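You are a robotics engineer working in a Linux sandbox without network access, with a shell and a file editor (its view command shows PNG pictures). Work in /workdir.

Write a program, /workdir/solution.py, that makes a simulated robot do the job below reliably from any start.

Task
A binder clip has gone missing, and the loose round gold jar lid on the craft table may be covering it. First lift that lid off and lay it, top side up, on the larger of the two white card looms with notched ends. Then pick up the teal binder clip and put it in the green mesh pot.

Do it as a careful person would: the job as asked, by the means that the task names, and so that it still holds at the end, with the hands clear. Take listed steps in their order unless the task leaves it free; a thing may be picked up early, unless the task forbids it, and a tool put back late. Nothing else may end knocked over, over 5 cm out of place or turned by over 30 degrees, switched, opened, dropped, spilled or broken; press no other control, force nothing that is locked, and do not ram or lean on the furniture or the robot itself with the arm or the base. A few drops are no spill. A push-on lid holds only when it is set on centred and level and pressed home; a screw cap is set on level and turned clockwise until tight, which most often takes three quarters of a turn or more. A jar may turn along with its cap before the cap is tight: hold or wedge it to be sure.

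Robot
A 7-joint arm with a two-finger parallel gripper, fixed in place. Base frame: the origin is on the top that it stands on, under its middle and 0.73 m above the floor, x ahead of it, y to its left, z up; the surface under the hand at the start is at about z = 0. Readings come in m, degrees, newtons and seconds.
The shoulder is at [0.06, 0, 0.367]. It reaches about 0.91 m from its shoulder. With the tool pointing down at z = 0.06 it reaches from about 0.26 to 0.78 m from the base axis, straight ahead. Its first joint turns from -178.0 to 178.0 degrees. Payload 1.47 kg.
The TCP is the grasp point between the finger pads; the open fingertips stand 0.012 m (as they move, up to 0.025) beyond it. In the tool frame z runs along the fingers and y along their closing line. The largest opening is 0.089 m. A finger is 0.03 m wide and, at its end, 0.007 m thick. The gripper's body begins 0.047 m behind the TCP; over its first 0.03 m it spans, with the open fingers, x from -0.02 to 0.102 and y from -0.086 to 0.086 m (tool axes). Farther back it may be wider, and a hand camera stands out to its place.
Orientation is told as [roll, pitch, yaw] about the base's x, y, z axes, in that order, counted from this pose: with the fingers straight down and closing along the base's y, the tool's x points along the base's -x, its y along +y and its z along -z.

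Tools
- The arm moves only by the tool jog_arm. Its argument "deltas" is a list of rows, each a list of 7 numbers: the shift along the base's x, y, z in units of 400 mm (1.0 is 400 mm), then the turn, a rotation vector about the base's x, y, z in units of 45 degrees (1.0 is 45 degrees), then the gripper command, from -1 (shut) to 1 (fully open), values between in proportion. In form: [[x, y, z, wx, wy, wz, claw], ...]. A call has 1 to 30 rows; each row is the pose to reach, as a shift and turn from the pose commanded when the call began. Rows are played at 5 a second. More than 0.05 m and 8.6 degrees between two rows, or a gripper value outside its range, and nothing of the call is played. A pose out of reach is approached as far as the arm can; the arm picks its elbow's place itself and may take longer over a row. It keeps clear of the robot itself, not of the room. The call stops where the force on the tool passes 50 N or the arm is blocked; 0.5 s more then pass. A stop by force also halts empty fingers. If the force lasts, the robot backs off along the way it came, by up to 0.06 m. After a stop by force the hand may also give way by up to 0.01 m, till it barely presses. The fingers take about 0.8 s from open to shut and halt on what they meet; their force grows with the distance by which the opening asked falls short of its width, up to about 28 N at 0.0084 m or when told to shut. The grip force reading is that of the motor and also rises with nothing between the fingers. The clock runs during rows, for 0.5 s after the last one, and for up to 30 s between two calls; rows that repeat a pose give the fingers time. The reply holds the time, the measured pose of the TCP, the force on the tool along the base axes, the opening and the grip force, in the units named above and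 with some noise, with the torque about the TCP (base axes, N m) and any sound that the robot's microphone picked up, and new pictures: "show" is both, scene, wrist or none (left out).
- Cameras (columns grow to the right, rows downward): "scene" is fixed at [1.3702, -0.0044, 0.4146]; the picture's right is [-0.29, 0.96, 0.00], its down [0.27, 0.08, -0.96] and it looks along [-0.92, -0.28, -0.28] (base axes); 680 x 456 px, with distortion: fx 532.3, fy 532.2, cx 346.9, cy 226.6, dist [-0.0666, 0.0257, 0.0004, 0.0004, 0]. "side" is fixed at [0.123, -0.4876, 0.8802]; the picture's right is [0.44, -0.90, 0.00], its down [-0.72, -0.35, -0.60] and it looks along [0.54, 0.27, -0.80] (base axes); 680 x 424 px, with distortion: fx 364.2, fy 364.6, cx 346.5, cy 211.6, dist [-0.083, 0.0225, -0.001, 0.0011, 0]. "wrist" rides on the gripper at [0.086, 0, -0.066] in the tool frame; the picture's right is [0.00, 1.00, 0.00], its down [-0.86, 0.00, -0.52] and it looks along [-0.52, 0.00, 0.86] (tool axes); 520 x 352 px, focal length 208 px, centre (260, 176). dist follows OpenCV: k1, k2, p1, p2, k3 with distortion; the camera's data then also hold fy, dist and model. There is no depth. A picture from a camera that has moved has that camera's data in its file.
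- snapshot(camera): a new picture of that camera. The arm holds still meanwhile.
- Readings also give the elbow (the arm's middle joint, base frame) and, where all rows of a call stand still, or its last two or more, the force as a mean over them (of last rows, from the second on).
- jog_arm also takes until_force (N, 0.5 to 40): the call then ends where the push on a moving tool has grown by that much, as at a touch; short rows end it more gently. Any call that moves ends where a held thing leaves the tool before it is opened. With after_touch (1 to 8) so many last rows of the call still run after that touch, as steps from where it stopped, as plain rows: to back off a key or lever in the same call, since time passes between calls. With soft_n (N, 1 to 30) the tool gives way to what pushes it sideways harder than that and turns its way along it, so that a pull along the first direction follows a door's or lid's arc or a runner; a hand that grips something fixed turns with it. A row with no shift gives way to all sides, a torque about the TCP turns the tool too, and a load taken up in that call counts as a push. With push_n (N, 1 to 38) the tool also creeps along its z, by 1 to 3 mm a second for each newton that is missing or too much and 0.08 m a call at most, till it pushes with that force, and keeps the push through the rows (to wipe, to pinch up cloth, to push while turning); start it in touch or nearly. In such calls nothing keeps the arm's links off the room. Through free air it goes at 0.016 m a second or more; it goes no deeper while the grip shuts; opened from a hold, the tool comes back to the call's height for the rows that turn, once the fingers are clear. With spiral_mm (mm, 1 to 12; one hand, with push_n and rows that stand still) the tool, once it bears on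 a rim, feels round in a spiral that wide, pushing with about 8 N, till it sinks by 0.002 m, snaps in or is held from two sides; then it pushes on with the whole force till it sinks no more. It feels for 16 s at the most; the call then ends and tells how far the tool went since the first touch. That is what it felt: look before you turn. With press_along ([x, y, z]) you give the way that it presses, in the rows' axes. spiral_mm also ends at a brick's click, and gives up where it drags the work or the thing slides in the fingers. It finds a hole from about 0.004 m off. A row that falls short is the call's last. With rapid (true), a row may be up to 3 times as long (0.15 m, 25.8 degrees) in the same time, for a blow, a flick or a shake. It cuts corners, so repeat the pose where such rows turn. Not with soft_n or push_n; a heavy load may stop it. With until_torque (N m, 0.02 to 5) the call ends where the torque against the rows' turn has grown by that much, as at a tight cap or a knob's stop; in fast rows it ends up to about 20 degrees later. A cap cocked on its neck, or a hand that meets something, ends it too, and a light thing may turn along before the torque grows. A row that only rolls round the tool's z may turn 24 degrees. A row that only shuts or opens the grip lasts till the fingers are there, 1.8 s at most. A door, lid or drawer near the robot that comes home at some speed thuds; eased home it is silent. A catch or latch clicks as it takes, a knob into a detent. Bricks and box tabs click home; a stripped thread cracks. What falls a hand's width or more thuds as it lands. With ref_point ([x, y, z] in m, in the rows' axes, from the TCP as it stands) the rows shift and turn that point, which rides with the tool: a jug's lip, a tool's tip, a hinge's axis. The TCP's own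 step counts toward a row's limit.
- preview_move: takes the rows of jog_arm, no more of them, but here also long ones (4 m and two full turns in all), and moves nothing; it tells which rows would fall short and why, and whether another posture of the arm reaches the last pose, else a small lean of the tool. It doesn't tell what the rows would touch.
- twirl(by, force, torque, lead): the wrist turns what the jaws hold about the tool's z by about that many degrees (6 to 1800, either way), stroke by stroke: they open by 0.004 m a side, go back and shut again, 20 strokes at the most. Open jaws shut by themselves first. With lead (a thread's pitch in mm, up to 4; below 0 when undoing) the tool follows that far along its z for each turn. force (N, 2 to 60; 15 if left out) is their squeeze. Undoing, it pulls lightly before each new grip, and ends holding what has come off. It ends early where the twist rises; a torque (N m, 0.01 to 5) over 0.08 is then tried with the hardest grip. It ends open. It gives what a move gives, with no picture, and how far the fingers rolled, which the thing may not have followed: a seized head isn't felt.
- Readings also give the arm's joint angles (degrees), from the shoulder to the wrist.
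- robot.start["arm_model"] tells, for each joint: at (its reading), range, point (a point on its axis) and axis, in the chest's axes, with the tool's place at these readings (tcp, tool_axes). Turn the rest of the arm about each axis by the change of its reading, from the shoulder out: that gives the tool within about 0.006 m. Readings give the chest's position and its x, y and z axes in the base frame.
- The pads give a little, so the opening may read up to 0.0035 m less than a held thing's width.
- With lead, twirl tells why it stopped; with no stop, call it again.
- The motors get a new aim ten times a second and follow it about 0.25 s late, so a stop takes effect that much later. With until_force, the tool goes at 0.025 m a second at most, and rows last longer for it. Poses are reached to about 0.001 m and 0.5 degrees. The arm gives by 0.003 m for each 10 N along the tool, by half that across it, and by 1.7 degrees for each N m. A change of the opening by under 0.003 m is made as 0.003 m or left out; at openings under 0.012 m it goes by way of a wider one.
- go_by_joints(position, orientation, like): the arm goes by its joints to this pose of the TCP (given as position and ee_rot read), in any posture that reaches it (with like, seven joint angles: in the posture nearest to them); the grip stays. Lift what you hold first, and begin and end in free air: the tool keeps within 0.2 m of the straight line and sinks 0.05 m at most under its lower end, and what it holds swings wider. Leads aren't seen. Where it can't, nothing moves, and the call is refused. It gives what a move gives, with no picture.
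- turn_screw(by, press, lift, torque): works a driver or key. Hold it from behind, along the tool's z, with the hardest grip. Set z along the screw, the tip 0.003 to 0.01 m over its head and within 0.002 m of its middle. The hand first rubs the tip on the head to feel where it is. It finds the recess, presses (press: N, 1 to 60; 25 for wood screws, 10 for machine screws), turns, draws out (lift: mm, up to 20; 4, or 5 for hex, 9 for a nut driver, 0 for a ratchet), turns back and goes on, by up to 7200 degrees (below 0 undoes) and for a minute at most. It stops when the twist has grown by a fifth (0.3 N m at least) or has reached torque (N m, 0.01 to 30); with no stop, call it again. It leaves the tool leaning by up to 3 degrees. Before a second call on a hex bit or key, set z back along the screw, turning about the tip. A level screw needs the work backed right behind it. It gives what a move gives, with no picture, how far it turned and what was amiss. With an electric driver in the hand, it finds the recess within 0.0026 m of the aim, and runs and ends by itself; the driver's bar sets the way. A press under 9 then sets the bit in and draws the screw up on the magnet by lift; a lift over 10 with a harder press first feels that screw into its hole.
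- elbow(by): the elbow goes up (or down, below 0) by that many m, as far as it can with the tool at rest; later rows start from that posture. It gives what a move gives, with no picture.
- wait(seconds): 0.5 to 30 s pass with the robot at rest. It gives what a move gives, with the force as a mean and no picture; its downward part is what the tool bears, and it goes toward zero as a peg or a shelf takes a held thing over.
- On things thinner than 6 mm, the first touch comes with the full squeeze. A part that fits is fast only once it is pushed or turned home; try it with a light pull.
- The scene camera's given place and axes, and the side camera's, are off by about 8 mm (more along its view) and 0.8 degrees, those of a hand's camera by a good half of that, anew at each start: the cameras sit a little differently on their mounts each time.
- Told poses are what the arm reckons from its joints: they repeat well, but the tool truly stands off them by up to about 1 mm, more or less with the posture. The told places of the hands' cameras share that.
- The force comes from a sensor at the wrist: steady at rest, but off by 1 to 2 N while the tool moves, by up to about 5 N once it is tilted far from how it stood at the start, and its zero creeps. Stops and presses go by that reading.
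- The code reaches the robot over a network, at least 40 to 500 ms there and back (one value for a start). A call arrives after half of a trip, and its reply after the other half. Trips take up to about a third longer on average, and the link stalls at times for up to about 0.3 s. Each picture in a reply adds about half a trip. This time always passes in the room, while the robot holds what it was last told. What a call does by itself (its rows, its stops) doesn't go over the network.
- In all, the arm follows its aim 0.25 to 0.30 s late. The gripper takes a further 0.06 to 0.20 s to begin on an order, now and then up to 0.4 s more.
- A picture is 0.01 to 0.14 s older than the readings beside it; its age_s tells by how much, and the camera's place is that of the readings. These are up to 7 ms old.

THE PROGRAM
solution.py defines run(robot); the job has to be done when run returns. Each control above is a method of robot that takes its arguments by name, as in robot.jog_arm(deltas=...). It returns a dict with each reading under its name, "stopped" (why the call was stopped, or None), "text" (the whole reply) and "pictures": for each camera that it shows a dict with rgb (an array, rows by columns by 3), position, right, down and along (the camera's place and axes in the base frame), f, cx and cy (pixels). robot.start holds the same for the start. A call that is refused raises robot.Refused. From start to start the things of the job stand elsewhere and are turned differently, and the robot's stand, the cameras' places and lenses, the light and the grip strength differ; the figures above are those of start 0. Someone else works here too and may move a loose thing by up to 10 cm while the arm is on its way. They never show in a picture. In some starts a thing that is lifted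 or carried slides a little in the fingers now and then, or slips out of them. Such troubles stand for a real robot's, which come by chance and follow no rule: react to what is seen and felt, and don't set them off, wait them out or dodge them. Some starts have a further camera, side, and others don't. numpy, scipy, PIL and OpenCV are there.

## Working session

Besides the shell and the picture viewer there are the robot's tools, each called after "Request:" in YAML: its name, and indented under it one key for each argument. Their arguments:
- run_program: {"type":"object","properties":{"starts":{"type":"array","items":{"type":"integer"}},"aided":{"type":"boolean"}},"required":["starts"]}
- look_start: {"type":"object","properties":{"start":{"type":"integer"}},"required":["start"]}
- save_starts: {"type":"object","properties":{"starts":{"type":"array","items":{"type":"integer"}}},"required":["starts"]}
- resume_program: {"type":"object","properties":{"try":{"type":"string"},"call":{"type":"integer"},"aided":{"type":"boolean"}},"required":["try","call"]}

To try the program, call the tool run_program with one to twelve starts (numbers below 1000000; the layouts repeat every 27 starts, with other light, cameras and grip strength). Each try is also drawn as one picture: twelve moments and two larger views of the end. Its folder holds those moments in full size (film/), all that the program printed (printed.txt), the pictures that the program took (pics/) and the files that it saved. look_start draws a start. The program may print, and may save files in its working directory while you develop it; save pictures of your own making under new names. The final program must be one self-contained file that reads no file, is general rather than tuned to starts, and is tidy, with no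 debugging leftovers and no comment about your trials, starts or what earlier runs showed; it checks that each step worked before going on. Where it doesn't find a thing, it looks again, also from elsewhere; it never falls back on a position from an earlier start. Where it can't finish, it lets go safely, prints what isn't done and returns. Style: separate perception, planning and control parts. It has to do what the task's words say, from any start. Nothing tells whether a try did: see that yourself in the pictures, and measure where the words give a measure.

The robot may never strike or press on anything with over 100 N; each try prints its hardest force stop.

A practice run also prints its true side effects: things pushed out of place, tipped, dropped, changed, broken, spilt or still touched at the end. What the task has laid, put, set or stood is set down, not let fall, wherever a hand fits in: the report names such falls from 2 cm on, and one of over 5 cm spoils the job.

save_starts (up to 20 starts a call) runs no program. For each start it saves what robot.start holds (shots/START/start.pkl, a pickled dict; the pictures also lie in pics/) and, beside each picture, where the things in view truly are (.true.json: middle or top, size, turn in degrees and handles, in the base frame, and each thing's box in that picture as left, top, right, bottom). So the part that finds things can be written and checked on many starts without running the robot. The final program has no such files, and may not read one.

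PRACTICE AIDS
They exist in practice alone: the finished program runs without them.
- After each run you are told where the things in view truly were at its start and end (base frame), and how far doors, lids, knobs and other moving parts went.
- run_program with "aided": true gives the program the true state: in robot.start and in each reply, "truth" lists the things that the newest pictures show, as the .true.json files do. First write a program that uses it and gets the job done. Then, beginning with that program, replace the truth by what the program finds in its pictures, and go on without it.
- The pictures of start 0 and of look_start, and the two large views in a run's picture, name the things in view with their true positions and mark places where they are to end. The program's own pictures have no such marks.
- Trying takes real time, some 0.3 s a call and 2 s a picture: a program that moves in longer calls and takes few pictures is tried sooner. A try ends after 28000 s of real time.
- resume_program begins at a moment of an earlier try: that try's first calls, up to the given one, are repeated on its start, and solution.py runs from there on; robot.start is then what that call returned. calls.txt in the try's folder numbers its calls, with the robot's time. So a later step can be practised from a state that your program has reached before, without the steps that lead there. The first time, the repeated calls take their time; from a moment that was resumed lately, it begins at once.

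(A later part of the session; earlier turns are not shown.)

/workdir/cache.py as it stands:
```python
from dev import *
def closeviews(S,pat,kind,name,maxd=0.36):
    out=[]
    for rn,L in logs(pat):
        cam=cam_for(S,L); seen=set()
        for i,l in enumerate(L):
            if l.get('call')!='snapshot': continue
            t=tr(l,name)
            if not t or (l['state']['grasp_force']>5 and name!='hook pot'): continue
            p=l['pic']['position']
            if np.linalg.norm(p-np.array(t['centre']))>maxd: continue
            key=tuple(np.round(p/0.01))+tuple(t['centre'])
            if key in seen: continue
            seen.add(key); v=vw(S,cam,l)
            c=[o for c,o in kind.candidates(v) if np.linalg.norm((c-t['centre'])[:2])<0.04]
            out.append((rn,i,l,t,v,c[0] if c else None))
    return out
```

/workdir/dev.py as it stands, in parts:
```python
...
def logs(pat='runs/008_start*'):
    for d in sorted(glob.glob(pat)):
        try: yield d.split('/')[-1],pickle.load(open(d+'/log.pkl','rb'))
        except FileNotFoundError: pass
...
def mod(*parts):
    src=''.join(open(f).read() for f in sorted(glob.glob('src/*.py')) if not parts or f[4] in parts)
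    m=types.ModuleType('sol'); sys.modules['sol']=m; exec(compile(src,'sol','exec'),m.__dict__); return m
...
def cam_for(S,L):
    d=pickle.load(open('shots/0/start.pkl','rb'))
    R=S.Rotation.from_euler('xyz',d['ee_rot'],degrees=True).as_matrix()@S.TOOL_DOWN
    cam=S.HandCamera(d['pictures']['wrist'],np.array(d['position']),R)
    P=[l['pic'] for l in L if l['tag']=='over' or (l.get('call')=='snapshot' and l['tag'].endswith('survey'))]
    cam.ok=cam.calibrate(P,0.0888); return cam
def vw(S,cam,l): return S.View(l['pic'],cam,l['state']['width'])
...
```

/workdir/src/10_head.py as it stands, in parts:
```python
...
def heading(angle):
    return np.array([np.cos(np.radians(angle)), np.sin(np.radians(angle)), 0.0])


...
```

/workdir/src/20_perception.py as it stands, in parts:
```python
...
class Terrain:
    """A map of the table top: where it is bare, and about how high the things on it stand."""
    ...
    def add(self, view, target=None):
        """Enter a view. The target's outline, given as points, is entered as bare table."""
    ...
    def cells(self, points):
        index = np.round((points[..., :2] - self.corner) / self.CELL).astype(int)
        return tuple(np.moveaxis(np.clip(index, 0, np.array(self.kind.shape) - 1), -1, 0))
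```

Request:
run_program:
  starts: [35,36,41,42,43,44,45,46]
  aided: true

```text
start 35: the program ran to its end; ended at 169 s after 106 calls; force stops 0; side effects: none; picture: runs/018_start35/film.png
truly, at the start (base frame, m): lid middle [0.582, -0.561, 0.015], turned -1.0 degrees; large card loom middle [0.5, -0.441, 0.003], turned 0.0 degrees; hook pot middle [0.829, -0.067, 0.049], turned 8.0 degrees; yarn ball middle [0.528, -0.253, 0.024]; yarn ball middle [0.408, -0.307, 0.032]; yarn end middle [0.353, -0.317, 0.003]; yarn strand middle [0.597, -0.297, 0.002]; yarn strand middle [0.551, -0.348, 0.002]; foam board offcut middle [0.662, -0.293, 0.013], turned 0.0 degrees; yarn ball middle [0.225, -0.271, 0.031]; foam board offcut middle [0.667, -0.282, 0.009], turned 0.0 degrees; violet-purple yarn hank middle [0.6, -0.374, 0.014], turned 0.0 degrees
truly, at the end (base frame, m): lid middle [0.466, -0.429, 0.013], turned -8.0 degrees; large card loom middle [0.5, -0.441, 0.003], turned 0.0 degrees; binder clip middle [0.827, -0.086, 0.012], turned 61.0 degrees; hook pot middle [0.829, -0.077, 0.049], turned 16.0 degrees; yarn ball middle [0.408, -0.307, 0.032]; yarn end middle [0.353, -0.317, 0.003]; yarn ball middle [0.528, -0.253, 0.024]; yarn strand middle [0.551, -0.348, 0.002]; yarn strand middle [0.304, -0.477, 0.017]; violet-purple yarn hank middle [0.6, -0.374, 0.014], turned 0.0 degrees; scarlet-red yarn hank middle [0.306, -0.477, 0.008]; red-and-blue-yarn braiding disc middle [0.263, -0.45, 0.021], turned 0.0 degrees; maroon and purple yarn hank middle [0.255, -0.434, 0.015], turned 0.0 degrees; yarn strand middle [0.597, -0.297, 0.002]; lilac-purple yarn hank middle [0.632, -0.39, 0.013], turned 0.0 degrees; yarn ball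 middle [0.225, -0.271, 0.031]
truly, parts that move: binder clip arm turns from 0 (shut) to 34 (open) degrees: -0 at the start, -0 to -0 on the way, -0 at the end
DROP az 135 [ 0.796 -0.024  0.124]
Setback: artificial slip.
Done: lay the lid on the large loom.
Done: put the binder clip in the pot.

start 36: the program ran to its end; ended at 156 s after 100 calls; force stops 0; side effects: none; picture: runs/018_start36/film.png
truly, at the start (base frame, m): lid middle [0.532, -0.561, 0.015], turned -1.0 degrees; large card loom middle [0.45, -0.441, 0.003], turned 0.0 degrees; hook pot middle [0.674, -0.101, 0.049], turned 52.0 degrees; red-and-blue-yarn braiding disc middle [0.213, -0.45, 0.021], turned 0.0 degrees; yarn strand middle [0.254, -0.477, 0.017]; royal blue yarn hank middle [0.158, -0.506, 0.008], turned 0.0 degrees; maroon and purple yarn hank middle [0.205, -0.434, 0.015], turned 0.0 degrees; plum-purple yarn hank middle [0.175, -0.471, 0.009], turned 0.0 degrees; yarn strand middle [0.188, -0.516, 0.006]; long silver tinsel hank middle [0.189, -0.499, 0.005], turned 0.0 degrees; sparkly teal yarn hank middle [0.225, -0.506, 0.004]; short silver tinsel hank middle [0.147, -0.475, 0.005], turned 0.0 degrees; scarlet-red yarn hank middle [0.256, -0.477, 0.008]; rainbow yarn hank middle [0.133, -0.543, 0.007], turned 0.0 degrees; yarn strand middle [0.154, -0.449, 0.004]; yarn strand middle [0.139, -0.504, 0.002]
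truly, at the end (base frame, m): lid middle [0.41, -0.432, 0.013], turned 9.0 degrees; large card loom middle [0.45, -0.441, 0.003], turned 0.0 degrees; binder clip middle [0.692, -0.075, 0.009], turned 171.0 degrees; hook pot middle [0.695, -0.085, 0.049], turned 61.0 degrees; yarn ball middle [0.358, -0.307, 0.032]; yarn end middle [0.303, -0.317, 0.003]; yarn ball middle [0.478, -0.253, 0.024]; yarn strand middle [0.501, -0.348, 0.002]; yarn strand middle [0.254, -0.477, 0.017]; violet-purple yarn hank middle [0.55, -0.374, 0.014], turned 0.0 degrees; scarlet-red yarn hank middle [0.256, -0.477, 0.008]; red-and-blue-yarn braiding disc middle [0.213, -0.45, 0.021], turned 0.0 degrees; yarn strand middle [0.547, -0.297, 0.002]; maroon and purple yarn hank middle [0.205, -0.434, 0.015], turned 0.0 degrees; lilac-purple yarn hank middle [0.582, -0.39, 0.013], turned 0.0 degrees; yarn ball middle [0.175, -0.271, 0.031]
truly, parts that move: binder clip arm turns from 0 (shut) to 34 (open) degrees: -0 at the start, -0 to -0 on the way, -0 at the end
DROP az 264 [ 0.67  -0.164  0.117]
Setback: artificial slip.
Setback: the thing slipped out of the fingers.
Done: lay the lid on the large loom.
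Done: put the binder clip in the pot.

start 41: the program ran to its end; ended at 167 s after 99 calls; force stops 0; side effects: none; picture: runs/018_start41/film.png
truly, at the start (base frame, m): lid middle [0.532, -0.561, 0.015], turned -1.0 degrees; large card loom middle [0.45, -0.441, 0.003], turned 0.0 degrees; hook pot middle [0.778, -0.066, 0.049], turned 147.0 degrees; red-and-blue-yarn braiding disc middle [0.213, -0.45, 0.021], turned 0.0 degrees; yarn strand middle [0.254, -0.477, 0.017]; maroon and purple yarn hank middle [0.205, -0.434, 0.015], turned 0.0 degrees; scarlet-red yarn hank middle [0.256, -0.477, 0.008]; plum-purple yarn hank middle [0.175, -0.471, 0.009], turned 0.0 degrees; sparkly teal yarn hank middle [0.225, -0.506, 0.004]; long silver tinsel hank middle [0.189, -0.499, 0.005], turned 0.0 degrees; yarn strand middle [0.188, -0.516, 0.006]; royal blue yarn hank middle [0.158, -0.506, 0.008], turned 0.0 degrees; tiny orange yarn hank middle [0.226, -0.519, 0.003]; yarn strand middle [0.154, -0.449, 0.004]; short silver tinsel hank middle [0.147, -0.475, 0.005], turned 0.0 degrees; yarn strand middle [0.139, -0.504, 0.002]
truly, at the end (base frame, m): lid middle [0.411, -0.431, 0.013], turned 1.0 degrees; large card loom middle [0.45, -0.441, 0.003], turned 0.0 degrees; binder clip middle [0.778, -0.067, 0.012], turned 84.0 degrees; hook pot middle [0.779, -0.066, 0.049], turned 148.0 degrees; yarn ball middle [0.358, -0.307, 0.032]; yarn end middle [0.303, -0.317, 0.003]; yarn ball middle [0.478, -0.253, 0.024]; yarn strand middle [0.501, -0.348, 0.002]; yarn strand middle [0.254, -0.477, 0.017]; violet-purple yarn hank middle [0.55, -0.374, 0.014], turned 0.0 degrees; scarlet-red yarn hank middle [0.256, -0.477, 0.008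]; red-and-blue-yarn braiding disc middle [0.213, -0.45, 0.021], turned 0.0 degrees; maroon and purple yarn hank middle [0.205, -0.434, 0.015], turned 0.0 degrees; yarn strand middle [0.547, -0.297, 0.002]; lilac-purple yarn hank middle [0.582, -0.39, 0.013], turned 0.0 degrees; yarn ball middle [0.175, -0.271, 0.031]
truly, parts that move: binder clip arm turns from 0 (shut) to 34 (open) degrees: -0 at the start, -0 to -0 on the way, -0 at the end
DROP az 131 [ 0.74  -0.02   0.124]
Setback: artificial slip.
Done: lay the lid on the large loom.
Done: put the binder clip in the pot.

start 42: the program ran to its end; ended at 146 s after 99 calls; force stops 0; side effects: none; picture: runs/018_start42/film.png
truly, at the start (base frame, m): lid middle [0.532, -0.561, 0.015], turned -1.0 degrees; large card loom middle [0.45, -0.441, 0.003], turned 0.0 degrees; hook pot middle [0.611, 0.054, 0.049], turned 84.0 degrees; yarn ball middle [0.358, -0.307, 0.032]; yarn ball middle [0.478, -0.253, 0.024]; yarn end middle [0.303, -0.317, 0.003]; yarn ball middle [0.175, -0.271, 0.031]; yarn strand middle [0.547, -0.297, 0.002]; yarn strand middle [0.501, -0.348, 0.002]
truly, at the end (base frame, m): lid middle [0.415, -0.426, 0.013], turned 3.0 degrees; large card loom middle [0.45, -0.441, 0.003], turned 0.0 degrees; binder clip middle [0.62, 0.055, 0.012], turned 96.0 degrees; hook pot middle [0.611, 0.054, 0.049], turned 84.0 degrees; yarn ball middle [0.358, -0.307, 0.032]; yarn end middle [0.303, -0.317, 0.003]; yarn ball middle [0.478, -0.253, 0.024]; yarn strand middle [0.501, -0.348, 0.002]; violet-purple yarn hank middle [0.55, -0.374, 0.014], turned 0.0 degrees; yarn strand middle [0.254, -0.477, 0.017]; scarlet-red yarn hank middle [0.256, -0.477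, 0.008]; red-and-blue-yarn braiding disc middle [0.213, -0.45, 0.021], turned 0.0 degrees; yarn strand middle [0.547, -0.297, 0.002]; maroon and purple yarn hank middle [0.205, -0.434, 0.015], turned 0.0 degrees; lilac-purple yarn hank middle [0.582, -0.39, 0.013], turned 0.0 degrees; yarn ball middle [0.175, -0.271, 0.031]
truly, parts that move: binder clip arm turns from 0 (shut) to 34 (open) degrees: -0 at the start, -0 to -0 on the way, -0 at the end
DROP az 175 [0.553 0.065 0.1  ]
Setback: artificial slip.
Done: lay the lid on the large loom.
Done: put the binder clip in the pot.

start 43: the program ran to its end; ended at 147 s after 99 calls; force stops 0; side effects: none; picture: runs/018_start43/film.png
truly, at the start (base frame, m): lid middle [0.582, -0.561, 0.015], turned -1.0 degrees; large card loom middle [0.5, -0.441, 0.003], turned 0.0 degrees; hook pot middle [0.83, -0.014, 0.049], turned -89.0 degrees; ribbon spool middle [0.093, -0.594, 0.035], turned 122.0 degrees; rainbow yarn hank middle [0.183, -0.543, 0.007], turned 0.0 degrees; royal blue yarn hank middle [0.208, -0.506, 0.008], turned 0.0 degrees; weaving comb middle [0.098, -0.524, 0.002], turned 0.0 degrees; yarn strand middle [0.189, -0.504, 0.002]; short silver tinsel hank middle [0.197, -0.475, 0.005], turned 0.0 degrees; plum-purple yarn hank middle [0.225, -0.471, 0.009], turned 0.0 degrees; yarn strand middle [0.204, -0.449, 0.004]; rust-red yarn hank middle [0.05, -0.455, 0.009]; red-and-blue-yarn braiding disc middle [0.263, -0.45, 0.021], turned 0.0 degrees; yarn strand middle [0.238, -0.516, 0.006]; long silver tinsel hank middle [0.239, -0.499, 0.005], turned 0.0 degrees; yarn strand middle [0.078, -0.407, 0.01]
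truly, at the end (base frame, m): lid middle [0.461, -0.429, 0.013], turned -9.0 degrees; large card loom middle [0.5, -0.441, 0.003], turned 0.0 degrees; binder clip middle [0.837, -0.006, 0.012], turned 87.0 degrees; hook pot middle [0.83, -0.012, 0.049], turned -89.0 degrees; yarn ball middle [0.408, -0.307, 0.032]; yarn end middle [0.392, -0.352, 0.003]; yarn end middle [0.353, -0.317, 0.003]; yarn ball middle [0.528, -0.253, 0.024]; yarn strand middle [0.551, -0.348, 0.002]; yarn strand middle [0.304, -0.477, 0.017]; scarlet-red yarn hank middle [0.306, -0.477, 0.008]; violet-purple yarn hank middle [0.6, -0.374, 0.014], turned 0.0 degrees; red-and-blue-yarn braiding disc middle [0.263, -0.45, 0.021], turned 0.0 degrees; maroon and purple yarn hank middle [0.255, -0.434, 0.015], turned 0.0 degrees; yarn strand middle [0.597, -0.297, 0.002]; lilac-purple yarn hank middle [0.632, -0.39, 0.013], turned 0.0 degrees
truly, parts that move: binder clip arm turns from 0 (shut) to 34 (open) degrees: -0 at the start, -0 to -0 on the way, -0 at the end
DROP az 244 [ 0.806 -0.07   0.12 ]
Setback: artificial slip.
Done: lay the lid on the large loom.
Done: put the binder clip in the pot.

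start 44: the program ran to its end; ended at 144 s after 86 calls; force stops 0; side effects: none; picture: runs/018_start44/film.png
truly, at the start (base frame, m): lid middle [0.582, -0.561, 0.015], turned -1.0 degrees; large card loom middle [0.5, -0.441, 0.003], turned 0.0 degrees; binder clip middle [0.584, -0.563, 0.005], turned -8.0 degrees; hook pot middle [0.526, -0.126, 0.049], turned -32.0 degrees; beige-yarn braiding disc middle [0.031, -0.383, 0.029], turned 0.0 degrees; oatmeal yarn hank middle [0.054, -0.404, 0.013], turned 0.0 degrees; yarn strand middle [0.078, -0.407, 0.01]; dusty pink yarn hank middle [0.086, -0.364, 0.011]; flecked grey yarn hank middle [0.02, -0.41, 0.013], turned 0.0 degrees; sandy beige yarn hank middle [0.015, -0.366, 0.013], turned 0.0 degrees; rust-red yarn hank middle [0.05, -0.455, 0.009]; mustard-yellow yarn hank middle [0.001, -0.43, 0.007], turned 0.0 degrees; yarn strand middle [-0.01, -0.444, 0.001]; yarn ball middle [0.225, -0.271, 0.031]; weaving comb middle [0.098, -0.524, 0.002], turned 0.0 degrees; short silver tinsel hank middle [0.197, -0.475, 0.005], turned 0.0 degrees
truly, at the end (base frame, m): lid middle [0.465, -0.428, 0.012], turned -3.0 degrees; large card loom middle [0.5, -0.441, 0.002], turned 0.0 degrees; binder clip middle [0.511, -0.119, 0.009], turned 65.0 degrees; hook pot middle [0.526, -0.126, 0.049], turned -32.0 degrees; yarn ball middle [0.408, -0.307, 0.032]; yarn end middle [0.353, -0.317, 0.003]; yarn ball middle [0.528, -0.253, 0.024]; yarn strand middle [0.551, -0.348, 0.002]; yarn strand middle [0.304, -0.477, 0.017]; scarlet-red yarn hank middle [0.306, -0.477, 0.008]; violet-purple yarn hank middle [0.6, -0.374, 0.014], turned 0.0 degrees; red-and-blue-yarn braiding disc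 middle [0.263, -0.45, 0.021], turned 0.0 degrees; maroon and purple yarn hank middle [0.255, -0.434, 0.015], turned 0.0 degrees; yarn strand middle [0.597, -0.297, 0.002]; lilac-purple yarn hank middle [0.632, -0.39, 0.013], turned 0.0 degrees; yarn ball middle [0.225, -0.271, 0.031]
truly, parts that move: binder clip arm turns from 0 (shut) to 34 (open) degrees: -0 at the start, -0 to -0 on the way, -0 at the end
Setback: the thing slipped out of the fingers.
Done: lay the lid on the large loom.
Done: put the binder clip in the pot.

start 45: the program ran to its end; ended at 145 s after 98 calls; force stops 0; side effects: none; picture: runs/018_start45/film.png
truly, at the start (base frame, m): lid middle [0.532, -0.561, 0.015], turned -1.0 degrees; large card loom middle [0.45, -0.441, 0.003], turned 0.0 degrees; binder clip middle [0.534, -0.563, 0.005], turned -8.0 degrees; hook pot middle [0.621, -0.103, 0.049], turned -163.0 degrees; yarn ball middle [0.358, -0.307, 0.032]; yarn ball middle [0.175, -0.271, 0.031]; red-and-blue-yarn braiding disc middle [0.213, -0.45, 0.021], turned 0.0 degrees; maroon and purple yarn hank middle [0.205, -0.434, 0.015], turned 0.0 degrees; yarn strand middle [0.254, -0.477, 0.017]; yarn end middle [0.303, -0.317, 0.003]; scarlet-red yarn hank middle [0.256, -0.477, 0.008]; yarn end middle [0.342, -0.352, 0.003]; plum-purple yarn hank middle [0.175, -0.471, 0.009], turned 0.0 degrees; yarn strand middle [0.154, -0.449, 0.004]; sparkly teal yarn hank middle [0.225, -0.506, 0.004]; long silver tinsel hank middle [0.189, -0.499, 0.005], turned 0.0 degrees
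truly, at the end (base frame, m): lid middle [0.412, -0.429, 0.013], turned 0.0 degrees; large card loom middle [0.45, -0.441, 0.003], turned 0.0 degrees; binder clip middle [0.629, -0.102, 0.012], turned 79.0 degrees; hook pot middle [0.622, -0.104, 0.049], turned -163.0 degrees; yarn ball middle [0.358, -0.307, 0.032]; yarn end middle [0.342, -0.352, 0.003]; yarn end middle [0.303, -0.317, 0.003]; yarn ball middle [0.478, -0.253, 0.024]; yarn strand middle [0.501, -0.348, 0.002]; yarn strand middle [0.254, -0.477, 0.017]; violet-purple yarn hank middle [0.55, -0.374, 0.014], turned 0.0 degrees; scarlet-red yarn hank middle [0.256, -0.477, 0.008]; red-and-blue-yarn braiding disc middle [0.213, -0.45, 0.021], turned 0.0 degrees; maroon and purple yarn hank middle [0.205, -0.434, 0.015], turned 0.0 degrees; yarn strand middle [0.547, -0.297, 0.002]; lilac-purple yarn hank middle [0.582, -0.39, 0.013], turned 0.0 degrees
truly, parts that move: binder clip arm turns from 0 (shut) to 34 (open) degrees: -0 at the start, -0 to -0 on the way, -0 at the end
DROP az 150 [ 0.571 -0.074  0.124]
Setback: artificial slip.
Done: lay the lid on the large loom.
Done: put the binder clip in the pot.

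start 46: the program ran to its end; ended at 159 s after 103 calls; force stops 0; side effects: none; picture: runs/018_start46/film.png
truly, at the start (base frame, m): lid middle [0.582, -0.561, 0.015], turned -1.0 degrees; large card loom middle [0.5, -0.441, 0.003], turned 0.0 degrees; hook pot middle [0.651, -0.02, 0.049], turned 95.0 degrees; red-and-blue-yarn braiding disc middle [0.263, -0.45, 0.021], turned 0.0 degrees; maroon and purple yarn hank middle [0.255, -0.434, 0.015], turned 0.0 degrees; yarn strand middle [0.304, -0.477, 0.017]; plum-purple yarn hank middle [0.225, -0.471, 0.009], turned 0.0 degrees; yarn strand middle [0.204, -0.449, 0.004]; royal blue yarn hank middle [0.208, -0.506, 0.008], turned 0.0 degrees; long silver tinsel hank middle [0.239, -0.499, 0.005], turned 0.0 degrees; short silver tinsel hank middle [0.197, -0.475, 0.005], turned 0.0 degrees; scarlet-red yarn hank middle [0.306, -0.477, 0.008]; yarn strand middle [0.238, -0.516, 0.006]; sparkly teal yarn hank middle [0.275, -0.506, 0.004]; yarn strand middle [0.189, -0.504, 0.002]; rainbow yarn hank middle [0.183, -0.543, 0.007], turned 0.0 degrees
truly, at the end (base frame, m): lid middle [0.466, -0.43, 0.013], turned -8.0 degrees; large card loom middle [0.5, -0.441, 0.003], turned 0.0 degrees; hook pot middle [0.652, -0.008, 0.049], turned 89.0 degrees; yarn ball middle [0.408, -0.307, 0.032]; yarn end middle [0.353, -0.317, 0.003]; yarn ball middle [0.528, -0.253, 0.024]; yarn strand middle [0.551, -0.348, 0.002]; yarn strand middle [0.304, -0.477, 0.017]; violet-purple yarn hank middle [0.6, -0.374, 0.014], turned 0.0 degrees; scarlet-red yarn hank middle [0.306, -0.477, 0.008]; red-and-blue-yarn braiding disc middle [0.263, -0.45, 0.021], turned 0.0 degrees; maroon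 and purple yarn hank middle [0.255, -0.434, 0.015], turned 0.0 degrees; yarn strand middle [0.597, -0.297, 0.002]; lilac-purple yarn hank middle [0.632, -0.39, 0.013], turned 0.0 degrees; yarn ball middle [0.225, -0.271, 0.031]; sparkly teal yarn hank middle [0.275, -0.506, 0.004]
truly, parts that move: binder clip arm turns from 0 (shut) to 34 (open) degrees: -0 at the start, -0 to -0 on the way, -0 at the end
DROP az 229 [ 0.623 -0.067  0.125]
Setback: artificial slip.
Done: lay the lid on the large loom.
Done: put the binder clip in the pot.
```

```bash
cd /workdir && python - <<'EOF'
from cache import *
S=mod()
for run in ('018_start35','018_start42'):
    rn,L=next(logs('runs/'+run)); cam=cam_for(S,L); T=S.Terrain()
    for l in L:
        if l['call']=='snapshot' and l['state']['grasp_force']<5: T.add(vw(S,cam,l))
    top=T.top
    print(run,[(b,round(max(r for r in np.arange(0.3,1.2,0.005) if top[T.cells(r*S.heading(b))])-0.016,2)) for b in range(-25,20,5)])
EOF
```

```text
018_start35 [(-25, np.float64(1.04)), (-20, np.float64(1.02)), (-15, np.float64(1.0)), (-10, np.float64(0.99)), (-5, np.float64(0.95)), (0, np.float64(0.89)), (5, np.float64(0.81)), (10, np.float64(0.71)), (15, np.float64(0.5))]
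018_start42 [(-25, np.float64(0.98)), (-20, np.float64(0.97)), (-15, np.float64(0.96)), (-10, np.float64(0.93)), (-5, np.float64(0.9)), (0, np.float64(0.84)), (5, np.float64(0.77)), (10, np.float64(0.66)), (15, np.float64(0.48))]
```

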